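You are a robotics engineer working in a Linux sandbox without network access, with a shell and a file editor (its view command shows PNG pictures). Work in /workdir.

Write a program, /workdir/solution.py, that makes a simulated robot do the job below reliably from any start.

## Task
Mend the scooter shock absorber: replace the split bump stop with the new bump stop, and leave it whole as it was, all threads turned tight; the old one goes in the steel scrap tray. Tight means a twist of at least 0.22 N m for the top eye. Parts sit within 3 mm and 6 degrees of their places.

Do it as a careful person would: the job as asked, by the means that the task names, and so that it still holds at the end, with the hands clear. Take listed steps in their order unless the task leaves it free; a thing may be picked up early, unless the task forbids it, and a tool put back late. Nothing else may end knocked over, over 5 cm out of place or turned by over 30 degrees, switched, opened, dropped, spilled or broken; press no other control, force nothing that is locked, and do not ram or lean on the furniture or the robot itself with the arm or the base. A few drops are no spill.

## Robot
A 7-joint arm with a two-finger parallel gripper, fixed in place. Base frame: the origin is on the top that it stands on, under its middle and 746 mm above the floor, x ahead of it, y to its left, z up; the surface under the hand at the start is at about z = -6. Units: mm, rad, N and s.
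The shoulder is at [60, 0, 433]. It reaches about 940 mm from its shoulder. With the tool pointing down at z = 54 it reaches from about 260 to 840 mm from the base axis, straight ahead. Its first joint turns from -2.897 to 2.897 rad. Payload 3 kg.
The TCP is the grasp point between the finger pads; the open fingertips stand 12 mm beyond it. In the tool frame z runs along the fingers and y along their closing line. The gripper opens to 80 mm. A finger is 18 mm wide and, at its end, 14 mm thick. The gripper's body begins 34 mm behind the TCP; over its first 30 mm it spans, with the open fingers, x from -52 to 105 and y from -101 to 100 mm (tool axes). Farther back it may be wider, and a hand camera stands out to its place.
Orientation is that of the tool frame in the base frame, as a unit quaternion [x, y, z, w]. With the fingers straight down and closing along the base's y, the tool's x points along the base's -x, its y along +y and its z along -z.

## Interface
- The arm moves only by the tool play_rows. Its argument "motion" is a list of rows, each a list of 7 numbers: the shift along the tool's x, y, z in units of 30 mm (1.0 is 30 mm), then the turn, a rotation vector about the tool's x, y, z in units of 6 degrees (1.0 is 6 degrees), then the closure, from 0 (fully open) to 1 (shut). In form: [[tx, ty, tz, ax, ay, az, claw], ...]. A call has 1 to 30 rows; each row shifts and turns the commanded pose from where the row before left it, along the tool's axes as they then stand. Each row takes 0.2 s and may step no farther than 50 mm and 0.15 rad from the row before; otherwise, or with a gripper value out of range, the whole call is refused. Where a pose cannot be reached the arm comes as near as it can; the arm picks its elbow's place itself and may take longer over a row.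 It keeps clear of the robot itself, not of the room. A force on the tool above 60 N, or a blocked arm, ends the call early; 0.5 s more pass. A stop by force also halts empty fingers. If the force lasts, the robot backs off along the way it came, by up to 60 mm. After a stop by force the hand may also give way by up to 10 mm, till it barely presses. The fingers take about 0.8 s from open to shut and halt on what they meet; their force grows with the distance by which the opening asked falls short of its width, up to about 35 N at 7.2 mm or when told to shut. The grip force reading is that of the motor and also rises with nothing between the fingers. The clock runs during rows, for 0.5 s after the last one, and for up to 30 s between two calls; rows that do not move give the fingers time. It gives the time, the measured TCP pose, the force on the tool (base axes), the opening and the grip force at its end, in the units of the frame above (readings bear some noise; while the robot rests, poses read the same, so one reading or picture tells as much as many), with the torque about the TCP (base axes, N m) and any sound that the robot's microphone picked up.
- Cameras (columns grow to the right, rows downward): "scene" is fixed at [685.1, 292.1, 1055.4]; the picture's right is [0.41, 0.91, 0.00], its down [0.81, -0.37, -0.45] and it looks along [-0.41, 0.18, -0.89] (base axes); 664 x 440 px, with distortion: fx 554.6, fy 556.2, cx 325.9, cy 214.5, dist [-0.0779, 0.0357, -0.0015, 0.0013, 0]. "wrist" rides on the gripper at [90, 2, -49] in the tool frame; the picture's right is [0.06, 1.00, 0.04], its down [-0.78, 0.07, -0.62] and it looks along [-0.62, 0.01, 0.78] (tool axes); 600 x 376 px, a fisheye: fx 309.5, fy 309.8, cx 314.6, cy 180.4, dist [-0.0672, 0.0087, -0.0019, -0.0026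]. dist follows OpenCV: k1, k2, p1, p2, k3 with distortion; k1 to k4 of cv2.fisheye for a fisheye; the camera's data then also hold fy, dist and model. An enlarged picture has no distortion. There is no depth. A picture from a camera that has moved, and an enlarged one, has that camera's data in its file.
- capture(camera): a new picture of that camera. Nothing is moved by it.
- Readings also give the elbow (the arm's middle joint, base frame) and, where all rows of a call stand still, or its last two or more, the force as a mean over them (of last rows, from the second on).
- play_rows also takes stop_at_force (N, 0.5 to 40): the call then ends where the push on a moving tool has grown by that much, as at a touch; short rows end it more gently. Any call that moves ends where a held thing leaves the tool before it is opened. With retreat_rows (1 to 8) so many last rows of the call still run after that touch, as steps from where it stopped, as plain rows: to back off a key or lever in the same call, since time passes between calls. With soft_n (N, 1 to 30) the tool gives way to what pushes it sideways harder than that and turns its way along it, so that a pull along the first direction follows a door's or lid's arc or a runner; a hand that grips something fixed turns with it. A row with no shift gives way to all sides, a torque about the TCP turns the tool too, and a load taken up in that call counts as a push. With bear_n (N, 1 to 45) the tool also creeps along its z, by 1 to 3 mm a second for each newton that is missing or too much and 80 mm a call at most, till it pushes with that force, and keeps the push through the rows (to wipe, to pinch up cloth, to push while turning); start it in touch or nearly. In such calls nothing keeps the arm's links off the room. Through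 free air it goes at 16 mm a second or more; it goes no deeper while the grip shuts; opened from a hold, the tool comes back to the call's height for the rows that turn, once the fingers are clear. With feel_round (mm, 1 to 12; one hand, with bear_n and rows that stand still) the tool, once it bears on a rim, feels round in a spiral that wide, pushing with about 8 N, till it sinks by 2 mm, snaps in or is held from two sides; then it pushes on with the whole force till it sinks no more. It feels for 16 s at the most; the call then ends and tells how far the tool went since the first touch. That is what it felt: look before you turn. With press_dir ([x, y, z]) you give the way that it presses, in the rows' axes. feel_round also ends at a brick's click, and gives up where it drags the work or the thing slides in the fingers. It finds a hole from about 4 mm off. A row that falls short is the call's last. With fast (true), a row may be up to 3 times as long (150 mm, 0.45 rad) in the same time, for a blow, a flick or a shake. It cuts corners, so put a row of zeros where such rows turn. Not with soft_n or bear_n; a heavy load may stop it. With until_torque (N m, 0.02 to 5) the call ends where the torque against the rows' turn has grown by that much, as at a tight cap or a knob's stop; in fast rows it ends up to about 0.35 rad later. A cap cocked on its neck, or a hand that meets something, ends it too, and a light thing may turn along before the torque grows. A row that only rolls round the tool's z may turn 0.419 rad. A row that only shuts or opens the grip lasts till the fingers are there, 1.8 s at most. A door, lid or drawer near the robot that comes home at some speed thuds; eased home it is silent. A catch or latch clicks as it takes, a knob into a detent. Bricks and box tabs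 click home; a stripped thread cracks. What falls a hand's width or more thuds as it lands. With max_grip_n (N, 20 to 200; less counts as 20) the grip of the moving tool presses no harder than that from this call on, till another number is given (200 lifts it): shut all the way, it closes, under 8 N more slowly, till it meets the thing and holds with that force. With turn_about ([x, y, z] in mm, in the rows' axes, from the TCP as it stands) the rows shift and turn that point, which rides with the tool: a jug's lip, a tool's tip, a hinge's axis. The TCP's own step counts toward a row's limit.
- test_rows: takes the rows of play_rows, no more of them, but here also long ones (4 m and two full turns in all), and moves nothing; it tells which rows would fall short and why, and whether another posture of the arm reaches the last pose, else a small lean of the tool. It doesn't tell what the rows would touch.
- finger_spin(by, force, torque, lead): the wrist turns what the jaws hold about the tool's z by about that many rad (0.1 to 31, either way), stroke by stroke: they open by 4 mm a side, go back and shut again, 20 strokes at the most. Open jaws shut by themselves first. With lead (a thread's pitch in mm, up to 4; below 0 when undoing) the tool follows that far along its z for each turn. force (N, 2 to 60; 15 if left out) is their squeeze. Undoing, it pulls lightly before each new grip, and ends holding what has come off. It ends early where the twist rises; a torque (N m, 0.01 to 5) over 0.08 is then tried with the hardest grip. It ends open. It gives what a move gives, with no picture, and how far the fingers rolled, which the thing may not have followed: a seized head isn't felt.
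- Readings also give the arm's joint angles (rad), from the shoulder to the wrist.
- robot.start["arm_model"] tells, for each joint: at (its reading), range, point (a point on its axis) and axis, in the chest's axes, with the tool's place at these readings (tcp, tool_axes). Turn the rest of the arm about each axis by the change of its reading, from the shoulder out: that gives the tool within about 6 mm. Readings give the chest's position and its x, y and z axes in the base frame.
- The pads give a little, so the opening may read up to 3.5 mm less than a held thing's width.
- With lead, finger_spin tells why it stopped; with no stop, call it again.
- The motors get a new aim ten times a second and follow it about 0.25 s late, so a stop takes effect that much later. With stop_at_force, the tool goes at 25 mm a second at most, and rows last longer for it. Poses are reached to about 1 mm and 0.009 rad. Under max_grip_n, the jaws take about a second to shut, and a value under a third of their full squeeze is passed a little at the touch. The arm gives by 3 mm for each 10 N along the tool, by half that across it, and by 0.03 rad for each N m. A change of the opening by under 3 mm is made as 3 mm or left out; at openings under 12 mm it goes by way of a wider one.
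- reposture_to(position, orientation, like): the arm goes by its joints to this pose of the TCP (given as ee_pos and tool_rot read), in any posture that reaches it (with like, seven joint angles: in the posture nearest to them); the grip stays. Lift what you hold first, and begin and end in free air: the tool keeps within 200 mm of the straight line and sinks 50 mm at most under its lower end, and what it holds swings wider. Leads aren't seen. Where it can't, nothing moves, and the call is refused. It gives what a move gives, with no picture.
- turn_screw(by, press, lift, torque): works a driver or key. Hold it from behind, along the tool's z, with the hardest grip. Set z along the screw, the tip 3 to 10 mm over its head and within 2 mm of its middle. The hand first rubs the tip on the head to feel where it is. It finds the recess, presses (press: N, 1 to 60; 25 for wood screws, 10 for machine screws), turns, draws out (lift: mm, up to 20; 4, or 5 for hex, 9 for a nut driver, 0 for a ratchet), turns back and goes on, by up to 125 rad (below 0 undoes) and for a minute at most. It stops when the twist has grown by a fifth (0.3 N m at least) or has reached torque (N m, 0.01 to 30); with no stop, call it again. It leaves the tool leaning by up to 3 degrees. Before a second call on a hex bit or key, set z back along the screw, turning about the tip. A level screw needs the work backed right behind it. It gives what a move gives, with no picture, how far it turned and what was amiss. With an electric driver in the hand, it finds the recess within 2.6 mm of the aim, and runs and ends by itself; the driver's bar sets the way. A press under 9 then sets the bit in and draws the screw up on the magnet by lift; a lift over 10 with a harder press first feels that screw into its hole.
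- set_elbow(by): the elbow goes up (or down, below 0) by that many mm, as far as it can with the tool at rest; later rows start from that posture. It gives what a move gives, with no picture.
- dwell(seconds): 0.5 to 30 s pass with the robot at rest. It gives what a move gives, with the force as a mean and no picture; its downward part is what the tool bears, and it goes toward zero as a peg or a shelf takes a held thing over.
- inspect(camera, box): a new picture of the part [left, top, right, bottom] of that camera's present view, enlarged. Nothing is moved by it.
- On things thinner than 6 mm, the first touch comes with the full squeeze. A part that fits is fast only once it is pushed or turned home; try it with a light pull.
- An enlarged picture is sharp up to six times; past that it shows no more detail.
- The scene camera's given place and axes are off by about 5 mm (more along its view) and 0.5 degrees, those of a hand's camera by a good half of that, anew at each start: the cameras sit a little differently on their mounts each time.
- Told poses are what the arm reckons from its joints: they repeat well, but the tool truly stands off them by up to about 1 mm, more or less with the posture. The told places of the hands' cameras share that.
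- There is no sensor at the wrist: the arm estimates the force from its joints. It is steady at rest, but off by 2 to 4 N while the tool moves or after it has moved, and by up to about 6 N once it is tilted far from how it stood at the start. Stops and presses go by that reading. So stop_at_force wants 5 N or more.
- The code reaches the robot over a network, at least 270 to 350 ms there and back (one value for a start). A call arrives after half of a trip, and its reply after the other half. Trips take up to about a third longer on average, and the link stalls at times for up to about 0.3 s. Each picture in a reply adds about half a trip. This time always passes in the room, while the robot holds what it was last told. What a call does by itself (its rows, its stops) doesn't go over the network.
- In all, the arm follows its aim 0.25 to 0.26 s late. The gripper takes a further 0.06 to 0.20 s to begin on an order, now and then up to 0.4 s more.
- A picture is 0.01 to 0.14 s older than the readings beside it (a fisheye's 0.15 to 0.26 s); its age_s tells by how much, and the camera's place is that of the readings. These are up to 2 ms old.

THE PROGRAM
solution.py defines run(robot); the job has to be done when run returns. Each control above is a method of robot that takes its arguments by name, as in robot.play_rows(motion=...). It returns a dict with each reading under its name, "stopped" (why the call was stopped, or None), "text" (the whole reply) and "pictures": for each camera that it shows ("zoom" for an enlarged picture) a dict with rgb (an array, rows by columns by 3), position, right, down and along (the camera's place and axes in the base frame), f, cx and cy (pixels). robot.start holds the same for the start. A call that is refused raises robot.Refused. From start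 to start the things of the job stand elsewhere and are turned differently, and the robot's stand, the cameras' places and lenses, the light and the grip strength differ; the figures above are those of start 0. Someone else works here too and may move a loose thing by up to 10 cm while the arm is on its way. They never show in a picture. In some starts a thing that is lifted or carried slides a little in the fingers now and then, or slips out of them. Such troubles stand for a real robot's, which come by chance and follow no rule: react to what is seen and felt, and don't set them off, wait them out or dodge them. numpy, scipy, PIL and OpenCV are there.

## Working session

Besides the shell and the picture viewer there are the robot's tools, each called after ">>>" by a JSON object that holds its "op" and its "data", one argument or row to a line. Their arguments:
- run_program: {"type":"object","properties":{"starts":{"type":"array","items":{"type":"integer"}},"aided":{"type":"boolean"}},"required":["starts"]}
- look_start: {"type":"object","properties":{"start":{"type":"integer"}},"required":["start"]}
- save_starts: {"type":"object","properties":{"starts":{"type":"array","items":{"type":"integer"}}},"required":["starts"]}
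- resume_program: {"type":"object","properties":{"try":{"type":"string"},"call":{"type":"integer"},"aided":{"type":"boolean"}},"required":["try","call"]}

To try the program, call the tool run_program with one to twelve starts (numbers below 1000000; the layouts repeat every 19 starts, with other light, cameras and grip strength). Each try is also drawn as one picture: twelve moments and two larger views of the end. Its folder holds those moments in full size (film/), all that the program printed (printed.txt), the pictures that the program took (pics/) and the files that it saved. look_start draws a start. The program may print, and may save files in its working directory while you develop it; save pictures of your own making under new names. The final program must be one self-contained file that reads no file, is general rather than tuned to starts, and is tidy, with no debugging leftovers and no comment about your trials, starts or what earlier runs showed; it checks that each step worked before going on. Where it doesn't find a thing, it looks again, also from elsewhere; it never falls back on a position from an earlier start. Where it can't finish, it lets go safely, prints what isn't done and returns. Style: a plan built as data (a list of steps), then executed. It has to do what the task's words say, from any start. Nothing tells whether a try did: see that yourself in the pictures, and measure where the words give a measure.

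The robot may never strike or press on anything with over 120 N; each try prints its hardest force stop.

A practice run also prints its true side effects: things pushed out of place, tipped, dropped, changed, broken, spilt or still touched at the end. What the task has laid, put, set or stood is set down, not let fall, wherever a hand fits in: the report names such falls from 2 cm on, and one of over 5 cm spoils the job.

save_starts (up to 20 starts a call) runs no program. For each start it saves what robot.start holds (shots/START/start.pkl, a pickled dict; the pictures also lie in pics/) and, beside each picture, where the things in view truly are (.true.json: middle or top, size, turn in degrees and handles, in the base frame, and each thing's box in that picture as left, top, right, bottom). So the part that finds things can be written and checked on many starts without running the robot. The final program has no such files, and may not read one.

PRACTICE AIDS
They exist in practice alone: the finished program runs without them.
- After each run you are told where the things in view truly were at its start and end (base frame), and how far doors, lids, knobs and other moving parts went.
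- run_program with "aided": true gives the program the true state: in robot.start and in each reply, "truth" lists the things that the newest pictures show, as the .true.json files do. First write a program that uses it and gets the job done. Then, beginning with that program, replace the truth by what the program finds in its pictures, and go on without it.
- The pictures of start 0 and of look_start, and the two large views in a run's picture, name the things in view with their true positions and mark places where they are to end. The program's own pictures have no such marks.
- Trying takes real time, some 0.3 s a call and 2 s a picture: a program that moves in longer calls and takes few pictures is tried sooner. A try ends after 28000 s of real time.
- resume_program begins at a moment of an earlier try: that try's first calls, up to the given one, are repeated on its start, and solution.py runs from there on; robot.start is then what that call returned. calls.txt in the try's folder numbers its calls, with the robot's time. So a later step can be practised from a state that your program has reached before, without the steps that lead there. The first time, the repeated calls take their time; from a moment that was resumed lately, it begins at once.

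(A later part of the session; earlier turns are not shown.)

```bash
cd /workdir && ls && cat dev/build.sh && wc -l src/*.py
```

```text
dev
pics
runs
shots
solution.py
src
start0
#!/bin/bash
# build.sh [dev files...]: solution.py = src + extras
cd /workdir; cat src/arm.py src/vision.py src/things.py src/bench.py src/mechanic.py > solution.py
for f in "$@"; do cat dev/$f.py >> solution.py; done
python3 -c "import solution" ; rm -rf __pycache__; wc -l solution.py
  235 src/arm.py
  155 src/bench.py
  631 src/mechanic.py
   77 src/things.py
  349 src/vision.py
 1447 total
```

```bash
cd /workdir && cat src/mechanic.py
```

```text
LOOKOUT_Z = 400.0
LOOKOUT_LEAN = 0.5
LOOKOUTS = [(150.0, 0.0, 0.0), (-60.0, -100.0, 0.0), (0.0, 0.0, -1.5)]     # outward, aside, twist
MORE_LOOKOUTS = [(60.0, -260.0, -0.8), (60.0, 260.0, 0.8), (0.0, 0.0, 1.5), (-40.0, 0.0, 3.0)]
TUCKED_POSTURES = [[2.8, -1.1, 0.3, 2.7, 0.0, 2.2, 1.57], [2.8, -1.1, 0.3, 2.7, 0.0, 2.2, 0.0],
                   [0.8, -1.1, 0.0, 2.7, 0.0, 2.2, 0.0]]    # from behind to the front, with the hand drawn in
LEANS = (0.0, -0.2, -0.4, 0.25, 0.5, 0.7, 0.8, np.pi / 2)


class Option(NamedTuple):
    """A pose of the hand that would serve."""

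    cost: float
    pos: np.ndarray
    rot: np.ndarray
    opening: float
    body: Body = None       # the part that it takes
    square: bool = True     # whether the part can be stood upright


class Mechanic:
    """The steps of the job. Each looks how things stand first, so that it can be repeated after a mishap."""

    def __init__(self, robot):
        self.robot, self.arm = robot, Arm(robot)
        self.first_view, self.first_pose = View(robot.start["pictures"]["wrist"]), (self.arm.pos, self.arm.rot)
        self.hand_solids = hand_solids((self.first_view.position - self.arm.pos) @ self.arm.rot)
        self.mount = np.zeros(6)
        self.bench = None
        self.posture = self.arm.joints  # the joint angles at which the absorber was measured
        self.part = self.held = None    # the part in the fingers, and its body in the tool's axes
        self.loosened = False           # whether the eye has been turned yet
        self.free_run = 0.0             # how far the eye turns on its thread, at least, before it is tight
        self.chosen = self.first_pose   # the pose chosen last
        self.unlucky = []               # chosen poses at which a step failed

    # Looking

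    def capture(self, camera="wrist"):
        return self.robot.capture(camera=camera)["pictures"][camera]

    def enlarge(self, point, radius):
        """An enlarged picture of what lies round a point, from the wrist camera."""
        view, (pos, rot) = self.first_view, self.first_pose
        point = pos + rot @ self.arm.rot.T @ (point - self.arm.pos)
        half = np.clip(radius * view.density(point), 45, view.size[1] // 2 - 1)
        middle = np.clip(view.project(point), half, view.size - half)
        box = np.r_[middle - half, middle + half].astype(int).tolist()
        return self.robot.inspect(camera="wrist", box=box)["pictures"]["zoom"]

    def view_of(self, body, margin):
        radius = np.linalg.norm(body.hull - body.middle, axis=1).max() + margin
        return View(self.enlarge(body.middle, radius), self.mount)

    def hand(self, pos, rot, *openings):
        return Body(self.hand_solids + [solid for each in openings for solid in finger_solids(round(each))], pos, rot)

    def fingers(self):
        return Body(finger_solids(round(self.arm.width)), self.arm.pos, self.arm.rot)

    def load(self):
        return self.held.moved(self.arm.pos, self.arm.rot)

    def lookouts(self, middle, places=LOOKOUTS):
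        """Takes the camera from one high place over the table to the next."""
        arm = self.arm
        yaw, distance = arm.rest_yaw(middle), apart(middle, arm.shoulder)
        for outward, aside, twist in places:
            distant = np.clip(distance + outward, 280.0, 580.0)
            pos = at_height(arm.shoulder - turn(UP * yaw) @ [distant, aside, 0.0], LOOKOUT_Z)
            above = at_height(arm.aim_pos, max(LOOKOUT_Z, arm.aim_pos[2]))
            eased = hand_rot(hand_yaw(arm.aim_rot), np.clip(lean_for(arm.aim_rot[2]), 0.0, LOOKOUT_LEAN))
            arm.move((above, eased), (pos, hand_rot(yaw + twist, LOOKOUT_LEAN * (twist < 2.0))), rest=2)
            if arm.reading["stopped"]:
                raise Failed("the way to a lookout was blocked")
            yield self.capture()

    def find_on_table(self, thing, point):
        guesses = self.bench.rests(thing, point)
        view = self.view_of(guesses[0], 25.0)
        others = [self.fingers(), *self.bench.obstacles(but=thing)] + ([self.load()] if self.arm.holding else [])
        screens = [body for body in others if body.hides(guesses[0].hull, view.position, 20.0).any()]
        spread = [8.0, 8.0, 1.5 * (thing is not TRAY), 0.0, 0.0, 0.2, 0.03 * (thing is TRAY)]
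        return recognise(view, thing, guesses, 20.0, spread, screens)

    def find_on_rod(self, part, upside_down):
        """The part at any height on the rod, upright or else cocked."""
        bench, seated = self.bench, self.bench.seated(part)
        view, screens = self.view_of(seated.moved(UP * 8.0), 18.0), [bench.rod, self.fingers()]
        rots = [turn(UP * yaw) for yaw in YAWS / 2] if part is EYE else [turn(LEFT * np.pi * upside_down)]
        lifts = np.arange(0.0, bench.tip[2] - seated.pos[2], 8.0 if part is EYE else 3.0)
        upright = [seated.moved(UP * lift, rot, seated.middle) for lift in lifts for rot in rots]
        tilts = turn(0.3 * heading(YAWS[::3]))
        cocked = [body.moved(rot=tilt, about=body.pos) for body in upright[::2] for tilt in tilts]
        return (recognise(view, part, upright, 4.0, [0.5, 0.5, 4.0, 0.02, 0.02, 0.2], screens)
                or recognise(view, part, cocked, 6.0, [2.0, 2.0, 4.0, 0.15, 0.15, 0.2], screens))

    def find_in_hand(self):
        """Measures how the part lies in the fingers, in which it may have tilted or slid down."""
        pos, rot, strain = self.arm.pos, self.arm.rot, np.ones(3)
        if self.part.soft:
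            strain[1] = (self.arm.width + 0.5) / (self.part.width * self.bench.scale)
        expected = self.held.moved(pos, rot * strain)
        tilts, sags = np.array(list(product(np.arange(-8, 9) * 0.06, (0.0, 4.0, 8.0, 12.0, 16.0)))).T
        guesses = [expected.moved(-UP * sag, turn(rot[:, 1] * tilt), expected.place(UP * self.part.waist))
                   for tilt, sag in zip(tilts, sags)]
        body = recognise(self.view_of(expected, 14.0), self.part, guesses, 6.0 + 0.12 * self.part.height,
                         [3.0, 0.4, 3.0, 0.01, 0.15, 0.01], [self.fingers()], rot, 0.3 * np.abs(tilts) + 0.002 * sags)
        if body is not None:
            self.held = body.moved(-pos).moved(rot=(rot / strain).T)

    def take_stock(self, *wanted):
        """Looks over the table until the wanted things and the known ones have been seen twice at one place."""
        bench = self.bench
        sightings = {thing: [body] for thing, body in bench.things.items() if not bench.on_rod(body)}
        sightings |= {thing: [] for thing in wanted if thing not in bench.things}
        for count, picture in enumerate(self.lookouts(bench.tip, LOOKOUTS + MORE_LOOKOUTS), 1):
            view = View(picture, self.mount)
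            for thing, earlier in list(sightings.items()):
                points = [body.middle for body in earlier] + list(bench.strangers(view, thing, self.fingers())[:3])
                finds = (self.find_on_table(thing, point) for point in points if view.shows(view.project(point), 10.0))
                body = next(filter(None, finds), None)
                if body and any(apart(body.middle, each.middle) < 8.0 * thing.slack for each in earlier):
                    bench.things[thing] = body
                    del sightings[thing]
                elif body:
                    earlier.append(body)
            if not sightings or (count >= len(LOOKOUTS) and sightings.keys().isdisjoint(wanted)):
                return
        for thing in sightings.keys() - bench.things.keys():
            if not sightings[thing]:
                raise Failed(f"the {thing.name} was not found")
            bench.things[thing] = sightings[thing][-1]

    def check_rod(self, part):
        """Looks whether, and how, a part sits on the rod."""
        bench = self.bench
        last = bench.things.pop(part, bench.seated(part))
        self.go_over_rod(max(bench.tip[2] + 10.0, bench.seated(part).top) + 32.0)
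        body = self.find_on_rod(part, last.axis[2] < 0.0 and not part.reversible)
        if body is not None:
            bench.things[part] = body.moved(UP * np.clip(bench.seated(part).bottom - body.bottom, 0.0, 3.0))
        return body is not None

    def check_table(self, thing, rot):
        """Looks from close above whether a thing lies where it should, and notes how it lies."""
        expected = self.bench.things[thing]
        height = (70.0 if thing is TRAY else 45.0) - 100.0 * min(lean_for(rot[2]), 0.0)
        self.go(at_height(expected.middle, expected.top + height), rot)
        body = self.find_on_table(thing, expected.middle)
        if body is None:
            del self.bench.things[thing]
            self.unlucky.append(self.chosen)
            self.take_stock(thing)
            return False
        self.bench.things[thing] = body
        return np.linalg.norm(body.middle - expected.middle) < 8.0 * thing.slack

    # Moving

    def route(self, pos, rot):
        """A way to a pose: up, across with the fingers down and clear of all that stands, and down."""
        start, start_rot = self.arm.aim_pos, self.arm.aim_rot
        if apart(start, pos) < 25.0 and np.linalg.norm(rotvec(rot @ start_rot.T)) < 0.35:
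            return [(at_height(pos if pos[2] < start[2] else start, max(pos[2], start[2])), rot), (pos, rot)]
        rots = [start_rot, hand_rot(hand_yaw(start_rot)), hand_rot(hand_yaw(rot)), rot]
        load = [self.hand(np.zeros(3), np.eye(3), 0.0)] + [self.held] * self.arm.holding
        hang = -min(body.moved(rot=each).bottom for body in load for each in rots)
        z = max(self.bench.summit() + hang + 25.0, pos[2])
        ends = [at_height(start, max(z, start[2]))] * 2 + [at_height(pos, z)] * 2
        return [*zip(ends, rots), (pos, rot)]

    def travel(self, *poses):
        stopped = self.arm.move(*poses, speed=18.0 if self.arm.holding else 35.0, rest=2)
        if stopped:
            raise Failed(f"the hand was held up on its way: {stopped}")

    def go(self, pos, rot):
        self.travel(*self.route(pos, rot))

    def unwind(self):
        """Rises into free air, turns the fingers down and takes about the posture of the survey."""
        arm = self.arm
        high = at_height(arm.aim_pos, LOOKOUT_Z)
        arm.move((high, arm.aim_rot), speed=18.0)
        if arm.pos[2] > 260.0:
            arm.reposture(high, hand_rot(arm.rest_yaw(high)), self.posture)

    def go_over_rod(self, z):
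        """Goes over the rod in about the posture of the survey, since the arm's errors change with its posture."""
        arm, tip = self.arm, self.bench.tip
        rot = hand_rot(arm.rest_yaw(tip))
        self.go(at_height(tip, z), rot)
        if abs(arm.joints[2] - self.posture[2]) > 0.8:
            self.unwind()
            self.go(at_height(tip, z), rot)

    def choose(self, options, obstacles):
        """The cheapest of the options that the hand has room and reach for."""
        arm, bench, queue, tests_left = self.arm, self.bench, [], 60
        now = arm.twist(arm.aim_pos, hand_yaw(arm.aim_rot))
        for i, (cost, pos, rot, *_) in enumerate(options):
            twist = arm.twist(pos, hand_yaw(rot))
            outward = -rot[:, 2] @ heading(arm.rest_yaw(pos))
            cost += 100.0 * max(0.0, outward - apart(pos, arm.shoulder) / 900.0)
            cost += 60.0 * sum(apart(pos, at) < 50.0 and np.sum(rot * way) > 2.85 for at, way in self.unlucky)
            if abs(twist - arm.MID_TWIST) < 2.7:
                heapq.heappush(queue, (cost + 2.0 * abs(twist) + abs(twist - now), i, False))
        while queue and tests_left:
            cost, i, has_room = heapq.heappop(queue)
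            _, pos, rot, opening, *_ = options[i]
            if has_room:
                if arm.reaches(*self.route(pos, rot)):
                    self.chosen = pos, rot
                    return options[i]
                tests_left -= 1
                continue
            hand = self.hand(pos, rot, opening, opening - 16.0)
            if hand.bottom > bench.level + 1.0 and hand.gap(bench.rod) > 1.0:
                room = min(hand.gap(body) for body in obstacles)
                if room > -3.0:
                    heapq.heappush(queue, (cost + max(0.0, 14.0 - room) ** 2 / 4 - 40.0 * min(room, 0.0), i, True))
        raise Failed("the hand has no room or no reach there")

    def approach(self, thing, plan):
        """Goes over a thing on the table, planning anew until it is seen to lie where it was; returns the plan."""
        if thing not in self.bench.things:
            self.take_stock(thing)
        for _ in range(5):
            if self.check_table(thing, plan().rot):
                return plan()
        raise Failed(f"the {thing.name} does not stay where it is")

    # Handling

    def grips(self, part, body):
        """The ways to take a part with the jaws closing level; they close askew only where nothing else fits."""
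        bench, options = self.bench, []
        on_rod, standing = bench.on_rod(body), abs(body.axis[2]) > 0.75
        all_round = standing and part is not EYE
        along = self.arm.rest_yaw(body.pos) if all_round else bearing(body.rot[:, 0] if standing else body.axis)
        ends = [body]
        if part.reversible and not standing:
            ends.append(body.moved(rot=turn(body.rot[:, 1] * np.pi), about=body.place(UP * part.height / 2)))
        floor = max(body.bottom, bench.level) if body.axis[2] > 0.75 else bench.level
        height, waist = part.height * bench.scale, part.waist * bench.scale
        highest = height - waist + FINGERTIP - min(0.45 * height, 9.0)
        under_palm = bench.tip[2] + 4.0 - PALM - bench.seated(part).pos[2] - waist
        for end, offset, lean in product(ends, YAWS, LEANS):
            square = all_round or abs(np.sin(offset)) < 0.1
            if (on_rod and part is EYE and (lean or not square)) or not (square or end is body):
                continue
            rot = hand_rot(along + offset, lean)
            righted = lean_for(end.axis @ rot)
            if square:
                pos, span = end.place(UP * part.waist), np.ptp(body.hull @ rot[:, 1])
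                cost = 25.0 * min(abs(righted), 1.9) ** 2 + 100.0 * (abs(righted) > 1.9) + 40.0 * (righted < -1.2)
                cost += 25.0 * (part is EYE and righted > 0.6)
            else:
                local = (body.hull - body.middle) @ hand_rot(along + offset)
                between = local[np.abs(local[:, 0]) < 12.0, 1]
                pos, span = body.middle + rot[:, 1] * (between.min() + between.max()) / 2, np.ptp(between)
                cost = 130.0 + 60.0 * np.sin(2 * offset) ** 2
            rise = max(0.0, floor + 2.0 + FINGERTIP * np.cos(lean) + 9.0 * abs(np.sin(lean)) - pos[2])
            if square and abs(righted) < 0.6:
                rise = max(rise, min(under_palm, highest))
            options += [Option(cost + 25.0 * lean ** 2 - spare + 8.0 * higher, pos + UP * (rise + higher), rot,
                               min(span + spare, FULL_OPENING), end, square)
                        for spare, higher in product((20.0, 7.0), (0.0, 4.5)) if span < FULL_OPENING - 3.0]
< truncated lines 272-309 >
...elf.part, None)
        top = arm.aim_pos + UP * rise
        if all(arm.move((top, arm.aim_rot), speed=5.0, stop_at_force=25) for _ in range(3)):
            raise Failed(f"the {self.part.name} does not come free")

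    def pose_over(self, point, yaw, lean=None):
        """The hand's pose that stands the held part on a point; one held by its foot goes upside down."""
        if lean is None:
            lean = lean_for(self.held.axis)
            lean = lean if abs(lean) < 1.9 else wrap(lean + np.pi)
        rot = hand_rot(yaw, lean)
        body = self.held.moved(rot=rot)
        return point - at_height(body.pos if body.axis[2] > 0.99 else body.middle, body.bottom), rot

    def set_down(self, pos, rot):
        """Lowers the held part until it touches, lets go and rises."""
        arm = self.arm
        self.go(pos + UP * 10.0, rot)
        if not arm.sink(pos[2] - 16.0, 5, speed=1.0):
            raise Failed(f"the {self.part.name} found nothing to stand on")
        self.let_go()

    def let_go(self):
        arm = self.arm
        body = self.bench.things[self.part] = self.load()
        arm.jaws(arm.width + 16.0)
        arm.move((at_height(arm.aim_pos, max(body.top + 24.0, arm.aim_pos[2])), arm.aim_rot), speed=10.0)

    def park(self, square=True):
        """Sets the held part down on a free spot of the table, upright where the grip allows it."""
        arm, bench = self.arm, self.bench
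        leans = {True: None, False: np.clip(lean_for(arm.aim_rot[2]), -0.4, 0.8)}
        spots = islice(bench.parking_spots(arm.shoulder, 0.0 if square else 45.0), 5)
        place = self.choose([Option(0.3 * apart(spot, bench.tip) - 200.0 * upright,
                                    *self.pose_over(spot + UP * 4.0, yaw, leans[upright]),
                                    arm.width + 20.0, square=upright)
                             for spot, yaw, upright in product(spots, YAWS, {square, False})], bench.obstacles())
        spot = at_height(self.held.moved(place.pos, place.rot).middle, bench.level)
        self.go(place.pos + UP * 25.0, place.rot)
        if square:
            self.find_in_hand()
        self.set_down(*self.pose_over(spot, hand_yaw(place.rot), leans[place.square]))
        self.check_table(self.part, place.rot)

    def put_on_rod(self):
        """Lowers the held part over the rod, to its seat or as far as the hand can follow it."""
        arm, bench, part = self.arm, self.bench, self.part
        seat = bench.seated(part).pos - UP * 2.0
        under = bench.seated(UNDER[part]) if part in UNDER else bench.strut

        def lowest(yaw):
            pos, rot = self.pose_over(seat, yaw)
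            while (self.hand(pos, rot, FULL_OPENING).gap(bench.rod) < 2.5
                   or self.hand(pos, rot, arm.width).gap(under) < 0.5):
                pos = pos + UP * 0.5
            return pos, rot

        self.go_over_rod(bench.tip[2] + max(part.height, part.width) + 25.0)
        pos, rot = lowest(0.0)
        options = [Option(0.0, seat + spin @ (pos - seat), spin @ rot, arm.width + 16.0)
                   for spin in turn(np.outer(YAWS + arm.rest_yaw(seat), UP))]
        yaw = hand_yaw(self.choose(options, bench.obstacles(absorber=False)).rot)
        for _ in range(3):
            self.go(*self.pose_over(bench.tip + UP * 22.0, yaw))
            self.find_in_hand()
            self.go(*self.pose_over(bench.tip + UP * 20.0, yaw))
            arm.close_in(*self.pose_over(bench.tip + UP * 3.0, yaw))
            end = lowest(yaw)[0][2]
            for _ in range(6):
                start = arm.pos[2]
                arm.sink(end, 15 if part.soft else 8, speed=1.0 if part is EYE else 3.0)
                if arm.pos[2] < end + (11.0 if part is EYE else 5.5):
                    return
                if arm.pos[2] > start - 3.0:
                    arm.play([arm.STILL] * 3, bear_n=8, feel_round=3, press_dir=(-arm.aim_rot[2]).tolist())
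        raise Failed(f"the {part.name} does not go onto the rod")

    # Screwing

    def wind(self, angle, spin=0.4, torque=None):
        """Turns the held eye, stroke by stroke, clockwise if the angle is positive, or until it bears a torque."""
        arm, tip, way, done = self.arm, self.bench.tip, np.sign(angle), 0.0
        while abs(angle) - done > 0.01:
            twist = arm.twist(tip, hand_yaw(arm.aim_rot))
            stroke = min(way * (twist - arm.MID_TWIST) + np.pi / 2, abs(angle) - done, 29.9 * spin)
            if stroke < 0.01:
                arm.jaws(2.3 * EYE.width * self.bench.scale)
                arm.roll(-way * np.pi)
                self.shut_on(EYE)
                continue
            limit = {"until_torque": max(torque - arm.torque, 0.1)} if torque else {}
            if arm.roll(way * stroke, way * stroke * PITCH / (2 * np.pi), spin, **limit):
                return
            done += stroke

    def comes_off(self):
        """Pulls lightly on the eye; if it follows, it stays lifted."""
        z = self.arm.pos[2]
        pull = UP * (z + 4.5 - self.arm.aim_pos[2])
        self.arm.shift(pull, rest=2)
        if self.arm.pos[2] > z + 2.5:
            return True
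        self.arm.shift(-pull)
        return False

    def unscrew(self, turned=0.3):
        """Undoes the held eye by an angle, and on until it comes off."""
        arm, self.loosened = self.arm, True
        self.wind(-0.3, spin=0.06)
        self.wind(0.3 - turned)
        while turned < 20 * np.pi:
            stroke = wrap(arm.MID_TWIST + np.pi / 2 - arm.twist(self.bench.tip, hand_yaw(arm.aim_rot)), 1.6, np.pi)
            self.wind(-stroke)
            if self.comes_off():
                self.free_run = self.free_run or turned
                return
            turned += stroke
        raise Failed("the top eye does not come off")

    def screw_home(self):
        """Runs the held eye down its thread until it stalls and, at rest, bears well over the torque asked."""
        arm = self.arm
        gap = self.bench.over_seat(EYE)
        arm.shift(-UP)
        self.wind(np.clip((gap - 1.0) / PITCH * 2 * np.pi, 0.0, max(self.free_run - 1.2, 0.0)))
        for _ in range(6):
            self.wind(5 * np.pi, spin=0.05, torque=TIGHTENING_TORQUE)
            borne = []
            for _ in range(8):
                arm.roll(0.02)
                borne.append(arm.torque)
                if sum(borne[-3:]) / 3 > TIGHTENING_TORQUE:
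                    return
        raise Failed("the top eye does not get tight")

    # The steps

    def free_arm(self):
        """An arm that is hooked round the post on its stand swings off it backward and passes it tucked in."""
        arm = self.arm
        front, back = (at_height(arm.shoulder + 520.0 * heading(swing), arm.pos[2]) for swing in (0.8, 3.05))
        if arm.pos[0] > 0.0 or arm.reaches((front, hand_rot(arm.rest_yaw(front)))):
            return
        self.travel((back, hand_rot(arm.rest_yaw(back) - 1.9)))
        for joints in TUCKED_POSTURES:
            if not arm.reposture(*arm.pose_at(joints), joints):
                raise Failed("the arm does not get past the post on its stand")
        self.posture = arm.joints

    def survey(self):
        """Finds the absorber, measures it and the camera's mount, and maps the table round it."""
        arm = self.arm
        middle = spot_absorber([View(picture) for picture in self.robot.start["pictures"].values()])
        if middle is None:
            ahead = arm.shoulder - heading(arm.rest_yaw(arm.pos)) * 400.0
            middle = spot_absorber([View(each) for picture in self.lookouts(ahead)
                                    for each in (picture, self.capture("scene"))])
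        wide = [] if middle is None else list(self.lookouts(middle))
        middle = spot_absorber([View(picture) for picture in wide]) if wide else None
        if middle is None:
            raise Failed("the shock absorber was not found")
        yaw, pictures, rough = arm.rest_yaw(middle), [], None
        for twist, z in ((-1.5, 350.0), (-1.5, 258.0), (0.0, 258.0), (1.55, 258.0), (3.1, 258.0), (1.55, 350.0)):
            self.travel((at_height(middle, z), hand_rot(yaw + twist)))
            pictures.append(self.enlarge(at_height(middle, 130.0), 85.0))
            rough = rough or triangulate(
                [View(picture) for picture in wide + pictures],
                [Body(BASE_SOLIDS, middle, turn(UP * angle), size)
                 for angle in np.arange(0.0, np.pi, 0.06) for size in (0.9, 0.95, 1.0, 1.05, 1.1)],
                18.0, [Body([Solid(28.0, 45.0, 200.0)], middle)])
        base, eye, self.mount = measure_absorber(pictures, rough)

        crown = eye.place(UP * EYE.height)
        arm.opening = 0.0
        arm.move((crown + UP * (FINGERTIP + 16.0), hand_rot(wrap(bearing(eye.rot[:, 0]), yaw, np.pi))), speed=20.0)
        if not arm.sink(crown[2] + FINGERTIP - 14.0, 5, speed=1.1):
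            raise Failed("the top of the absorber was not felt")
        error, self.posture = UP * (arm.pos[2] - FINGERTIP - crown[2]), arm.joints
        arm.shift(UP * 15.0)
        arm.opening = FULL_OPENING
        self.mount[:3] += error @ View(pictures[0]).axes
        self.bench = Bench(base.moved(error), eye.moved(error), [View(picture, self.mount) for picture in wide])

    def find_spares(self):
        self.take_stock(TRAY, NEW_STOP)

    def locate(self, part):
        """Makes sure where a part is; tells whether that is on the rod."""
        bench = self.bench
        if part not in bench.things or bench.on_rod(bench.things[part]):
            if self.check_rod(part):
                return True
            self.take_stock(part)
        return False

    def remove(self, part):
        if self.locate(part) or self.bench.in_tray(part):
            square = self.take(part)
            if self.bench.on_thread(part):
                if self.loosened:   # where it fell back onto its thread, it binds until it is started
                    self.wind(np.pi, spin=0.1, torque=TIGHTENING_TORQUE)
                self.unscrew()
            self.lift()
            self.park(square)

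    def scrap(self, part):
        arm, bench = self.arm, self.bench
        if not self.locate(part) and bench.in_tray(part):
            return
        self.take(part)
        self.lift()

        def into_tray():
            tray = bench.things[TRAY]
            options = [Option(30.0 * lean + 0.3 * abs(along),
                              *self.pose_over(tray.place([along, 0.0, 6.0]), yaw, lean), arm.width + 16.0)
                       for along, lean, yaw in product((0.0, -25.0, 25.0), (0.0, 0.3, 0.6), YAWS[::2])]
            return self.choose(options, bench.obstacles(but=TRAY))

        place = self.approach(TRAY, into_tray)
        self.set_down(place.pos, place.rot)
        self.check_table(part, place.rot)
        if not bench.in_tray(part):
            raise Failed(f"the {part.name} is not in the tray")

    def fit(self, part):
        """Brings a part to its seat, once the part under it has been seen to be in place."""
        bench = self.bench
        for _ in range(4):
            if not self.locate(part):
                if part in UNDER:
                    self.fit(UNDER[part])
            elif bench.is_seated(part) or bench.on_thread(part):
                return
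            sunk, square = bench.has_sunk(part), self.take(part)
            self.lift()
            if square and not sunk:
                self.put_on_rod()
                self.let_go()
            else:
                self.park(square)
        raise Failed(f"the {part.name} does not sit in its place")

    def tighten(self, part):
        """Screws the eye tight. Where it can't end in line with the lower mount, its thread is started anew."""
        arm, bench = self.arm, self.bench
        for tries_left in (3, 2, 1, 0):
            self.fit(part)
            started_at = bearing(bench.things[part].rot[:, 0])
            self.take(part)
            self.screw_home()
            short = wrap(hand_yaw(arm.rot) - bearing(bench.base.rot[:, 0]), 0.0, np.pi)
            if -0.06 < short < 0.2:
                arm.roll(max(short, 0.0), spin=0.03)
                break
            if tries_left:
                self.unscrew(max(self.free_run, 0.3))
                yaw = wrap(started_at - short + 0.07, hand_yaw(arm.aim_rot) - 1.0, np.pi)
                arm.move((arm.aim_pos + UP * 4.0, hand_rot(yaw)))
                arm.sink(arm.pos[2] - 14.0, 6, speed=1.0)
                self.let_go()
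        self.let_go()
        if not self.check_rod(part) or not bench.is_seated(part):
            raise Failed("the top eye is not screwed home")

    def review(self):
        """Takes the hand clear and looks whether the old stop still lies in the tray."""
        self.take_stock()
        if not self.bench.in_tray(OLD_STOP):
            self.scrap(OLD_STOP)

    def recover(self):
        """Puts down what the fingers hold and takes the open hand clear."""
        arm = self.arm
        self.unlucky.append(self.chosen)
        with suppress(Failed, self.robot.Refused):
            if arm.holding and self.part not in self.bench.things:
                self.lift()
                self.unwind()
                self.park()
        with suppress(Failed):
            if arm.holding:
                arm.sink(self.bench.level, 6, speed=4.0)
                self.let_go()
        arm.jaws(max(arm.width, 45.0))
        self.unwind()


PLAN = [
    ("make sure that the arm is free to come forward", Mechanic.free_arm),
    ("survey the absorber and the table", Mechanic.survey),
    ("find the scrap tray and the new bump stop", Mechanic.find_spares),
    ("unscrew the top eye", Mechanic.remove, EYE),
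    ("take off the top plate", Mechanic.remove, PLATE),
    ("take off the coil spring", Mechanic.remove, SPRING),
    ("take off the dust sleeve", Mechanic.remove, SLEEVE),
    ("take off the stop ring", Mechanic.remove, RING),
    ("put the split bump stop in the scrap tray", Mechanic.scrap, OLD_STOP),
    ("fit the new bump stop", Mechanic.fit, NEW_STOP),
    ("fit the stop ring", Mechanic.fit, RING),
    ("fit the dust sleeve", Mechanic.fit, SLEEVE),
    ("fit the coil spring", Mechanic.fit, SPRING),
    ("fit the top plate", Mechanic.fit, PLATE),
    ("screw the top eye on tight", Mechanic.tighten, EYE),
    ("take the hand clear and look the work over", Mechanic.review),
]
ATTEMPTS = 6


def run(robot):
    mechanic = Mechanic(robot)
    for done, (title, step, *parts) in enumerate(PLAN):
        for _ in range(ATTEMPTS):
            try:
                step(mechanic, *parts)
                break
            except (Failed, robot.Refused) as trouble:
                print(f"{title}: {trouble}")
                mechanic.recover()
        else:
            print("Not done:", "; ".join(title for title, *_ in PLAN[done:]))
            return
    print("The shock absorber is mended.")
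```

```bash
cd /workdir && sed -n 268,312p src/mechanic.py; cat src/arm.py
```

```text
                rise = max(rise, min(under_palm, highest))
            options += [Option(cost + 25.0 * lean ** 2 - spare + 8.0 * higher, pos + UP * (rise + higher), rot,
                               min(span + spare, FULL_OPENING), end, square)
                        for spare, higher in product((20.0, 7.0), (0.0, 4.5)) if span < FULL_OPENING - 3.0]
        return options

    def shut_on(self, part):
        """Shuts the jaws; on the fixed eye they close in stages, so as not to strike it."""
        width = part.width * self.bench.scale
        if part is EYE and self.bench.on_rod(self.bench.things[EYE]):
            self.arm.jaws(width + 5.0, width + 1.0)
        self.arm.jaws(0.0, max_grip_n=part.squeeze)
        if self.arm.width < 0.6 * width:
            raise Failed(f"the jaws missed the {part.name}")
        self.arm.holding = True

    def take(self, part):
        """Takes hold of a part just seen on the rod, or lying on the table; tells whether the grip is square."""
        arm, bench = self.arm, self.bench
        on_rod = bench.on_rod(bench.things[part])

        def plan():
            option = self.choose(self.grips(part, bench.things[part]), bench.obstacles(part, absorber=not on_rod))
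            arm.opening = option.opening
            return option

        grip = plan() if on_rod else self.approach(part, plan)
        self.go(at_height(grip.pos, max(bench.tip[2] * on_rod, grip.body.top) + 24.0), grip.rot)
        arm.close_in(grip.pos + UP * 4.0, grip.rot)
        arm.shift(-UP * 4.0, stop_at_force=10)
        self.shut_on(part)
        held = grip.body.moved(-arm.pos).moved(rot=arm.rot.T)
        held = held.moved(rot=turn(unit(np.cross(LEFT, held.axis)) * held.axis[1] * grip.square))
        self.part, self.held = part, held.moved(-LEFT * held.middle[1])     # the jaws square and centre it
        return grip.square

    def lift(self):
        """Lifts the held part off the rod or the table."""
        arm, bench = self.arm, self.bench
        body = self.load()
        rise = max(bench.tip[2] + 8.0 - body.bottom, 0.0) if bench.on_rod(body) else 15.0
        bench.things.pop(self.part, None)
        top = arm.aim_pos + UP * rise
        if all(arm.move((top, arm.aim_rot), speed=5.0, stop_at_force=25) for _ in range(3)):
            raise Failed(f"the {self.part.name} does not come free")
"""Replaces the split bump stop of a scooter shock absorber.

The absorber is surveyed with the wrist camera, taken apart down to the bump stop, and built up
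again with the new stop. Things are found by fitting simple solids to the edges in the pictures.
PLAN, at the end, lists the steps. Lengths are in mm and angles in rad.
"""
import heapq
from contextlib import suppress
from copy import copy
from dataclasses import dataclass
from functools import cache, cached_property
from itertools import islice, product
from typing import NamedTuple

import cv2
import numpy as np
from scipy import ndimage
from scipy.spatial.transform import Rotation

AHEAD, LEFT, UP = np.eye(3)
FINGERTIP = 12.0
PALM = 37.4
FULL_OPENING = 80.0


class Failed(Exception):
    """A step did not work."""


class Slipped(Failed):
    """The held part has left the fingers."""


def unit(v):
    return v / (np.linalg.norm(v, axis=-1, keepdims=True) + 1e-12)


def turn(rotvec):
    return Rotation.from_rotvec(rotvec).as_matrix()


def rotvec(matrix):
    return Rotation.from_matrix(matrix).as_rotvec()


def wrap(angle, middle=0.0, period=2 * np.pi):
    return (angle - middle + period / 2) % period - period / 2 + middle


def heading(angle):
    return np.stack([np.cos(angle), np.sin(angle), np.zeros_like(angle)], axis=-1)


def bearing(vector):
    return np.arctan2(vector[1], vector[0])


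def at_height(point, z):
    return np.array([point[0], point[1], z], float)


def apart(one, other):
    """The level distance between points."""
    return np.linalg.norm((one - other)[..., :2], axis=-1)


def hand_rot(yaw, lean=0.0):
    """Fingers down with the camera on the side `yaw`; a lean lifts the camera over them."""
    return turn(UP * yaw) @ np.diag([1.0, -1.0, -1.0]) @ turn(LEFT * lean)


def hand_yaw(rot):
    return np.arctan2(rot[0, 1], -rot[1, 1])


def lean_for(upward):
    """The hand's lean at which a direction in the tool's axes points up."""
    return np.arctan2(upward[0], -upward[2])


class Arm:
    """Moves the hand to poses in the base frame and keeps track of the commanded pose."""

    MID_TWIST = 0.785
    STILL = (np.zeros(3), np.zeros(3))

    def __init__(self, robot):
        self.robot = robot
        self.reading = robot.start
        self.aim_pos, self.aim_rot = self.pos, self.rot
        self.opening = FULL_OPENING
        self.holding = False
        self.idle_torques = []
        self.shoulder = np.add(robot.start["arm_model"]["point"][0], robot.start["chest position"])

    @property
    def pos(self):
        return np.array(self.reading["ee_pos"], float)

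    @property
    def rot(self):
        return Rotation.from_quat(self.reading["tool_rot"]).as_matrix()

    @property
    def joints(self):
        return list(self.reading["joint angles"])

    @property
    def width(self):
        return self.reading["width"]

    @property
    def torque(self):
        """The torque on the hand about the upright, less what the empty hand has read lately."""
        return self.reading["ft_torque"][2] - float(np.median(self.idle_torques[-40:]))

    def rest_yaw(self, point):
        """The yaw at which the camera is on the robot's side of the hand."""
        return bearing(point - self.shoulder) + np.pi

    def twist(self, point, yaw):
        """How far the wrist is turned from its rest, within the range of the last joint."""
        return wrap(yaw - self.rest_yaw(point), self.MID_TWIST)

    def pose_at(self, joints):
        """The hand's position and rotation at these joint angles."""
        model = self.robot.start["arm_model"]
        pos, rot = np.array(model["tcp"]), np.transpose(model["tool_axes"])
        for i in reversed(range(len(joints))):
            spin = turn(np.multiply(model["axis"][i], joints[i] - model["at"][i]))
            pos, rot = model["point"][i] + spin @ (pos - model["point"][i]), spin @ rot
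        return pos + self.robot.start["chest position"], rot

    def rows(self, steps):
        claw = 1.0 - self.opening / FULL_OPENING
        return [np.r_[shift / 30.0, spin / np.radians(6.0), claw].tolist() for shift, spin in steps]

    def steps(self, poses, speed, spin, rest):
        """Steps of (shift, turn) through (position, rotation) poses; long ones swing round the shoulder."""
        steps, pos, rot = [], self.aim_pos, self.aim_rot
        for goal in poses:
            ends = []
            for end_pos, end_rot in ((pos, rot), goal):
                yaw, lean, swing = hand_yaw(end_rot), lean_for(end_rot[2]), self.rest_yaw(end_pos)
                yaw = swing + self.twist(end_pos, yaw)
                swing *= apart(pos, goal[0]) > 250.0
                ends.append(np.r_[turn(-UP * swing) @ (end_pos - self.shoulder), swing,
                                  yaw, lean, rotvec(hand_rot(yaw, lean).T @ end_rot)])
            way = ends[1] - ends[0]
            length = np.linalg.norm([*way[:3], way[3] * max(np.linalg.norm(end[:2]) for end in ends)])
            count = int(np.ceil(max(length / speed, np.linalg.norm(way[4:]) / spin) - 1e-6))
            for state in np.linspace(*ends, count + 1)[1:]:
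                next_pos = self.shoulder + turn(UP * state[3]) @ state[:3]
                next_rot = hand_rot(*state[4:6]) @ turn(state[6:])
                steps.append((rot.T @ (next_pos - pos), rotvec(rot.T @ next_rot)))
                pos, rot = next_pos, next_rot
            steps += [self.STILL] * (rest if count else 0)
        return steps or [self.STILL]

    def play(self, steps, **options):
        """Plays steps; returns why they were stopped, or None."""
        for first in range(0, len(steps), 30):
            batch = steps[first:first + 30]
            self.reading = self.robot.play_rows(motion=self.rows(batch), **options)
            path = [(self.aim_pos, self.aim_rot)]
            for shift, spin in batch:
                pos, rot = path[-1]
                path += [(pos + rot @ shift * part, rot @ turn(spin * part)) for part in np.linspace(0.05, 1, 20)]
            stopped, text, pos, rot = self.reading["stopped"], self.reading["text"], self.pos, self.rot
            if "out of reach" in text:
                stopped = stopped or "out of reach"
            if "measured one" in text or "out of reach" in text or "bear_n" in options:
                self.aim_pos, self.aim_rot = pos, rot
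            elif stopped:
                self.aim_pos, self.aim_rot = min(path, key=lambda pose: np.hypot(
                    np.linalg.norm(pose[0] - pos), 100 * np.linalg.norm(pose[1] - rot)))
            else:
                self.aim_pos, self.aim_rot = path[-1]
            if not self.holding:
                self.idle_torques.append(self.reading["ft_torque"][2])
            elif self.width < 6.0 or "left the tool" in text:
                self.holding = False
                raise Slipped("the part slipped out of the fingers")
            if stopped:
                return stopped
        return None

    def move(self, *poses, speed=35.0, spin=0.14, rest=1, **options):
        return self.play(self.steps(poses, speed, spin, rest), **options)

    def reaches(self, *poses):
        ways = (self.steps(poses, 35.0 * coarse, 0.14 * coarse, 0) for coarse in np.arange(1.0, 9.0, 0.25))
        rows = self.rows(next(steps for steps in ways if len(steps) <= 30))
        return "every row is in reach" in self.robot.test_rows(motion=rows)["text"]

    def reposture(self, pos, rot, like):
        """Goes to a pose by the joints, in the posture nearest to the angles `like`; tells whether the arm could."""
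        try:
            self.reading = self.robot.reposture_to(position=pos.tolist(), like=like,
                                                   orientation=Rotation.from_matrix(rot).as_quat().tolist())
        except self.robot.Refused:
            return False
        self.aim_pos, self.aim_rot = (self.pos, self.rot) if self.reading["stopped"] else (pos, rot)
        return True

    def shift(self, by, **options):
        return self.move((self.aim_pos + by, self.aim_rot), **options)

    def sink(self, z, force, speed=3.0):
        """Goes straight down to a height; tells whether something was touched on the way."""
        return bool(self.shift(UP * (z - self.pos[2]), speed=speed, stop_at_force=force))

    def close_in(self, pos, rot):
        """Comes down on a pose in short stages, making up for what the arm's friction leaves over."""
        shift, spin = np.zeros(3), np.zeros(3)
        for gap in (10.0, 5.0, 0.0):
            if self.move((pos + UP * gap + shift, turn(spin) @ rot), speed=5.0, stop_at_force=10):
                raise Failed("the hand met something on its way down")
            shift += pos + UP * gap - self.pos
            spin += rotvec(rot @ self.rot.T)

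    def roll(self, angle, sink=0.0, spin=0.4, **options):
        """Turns about the fingers' axis, clockwise as seen from the wrist."""
        count = max(1, int(np.ceil(abs(angle) / spin)))
        return self.play([(UP * sink * (i == 0), UP * angle / count) for i in range(count)], **options)

    def jaws(self, *openings, **options):
        """Sets the jaws to one opening after the other."""
        self.holding, rows = False, []
        for opening in openings:
            self.opening = min(opening, FULL_OPENING)
            rows += self.rows([self.STILL])
        self.reading = self.robot.play_rows(motion=rows, **options)
        if self.reading["stopped"]:
            self.aim_pos, self.aim_rot = self.pos, self.rot
```

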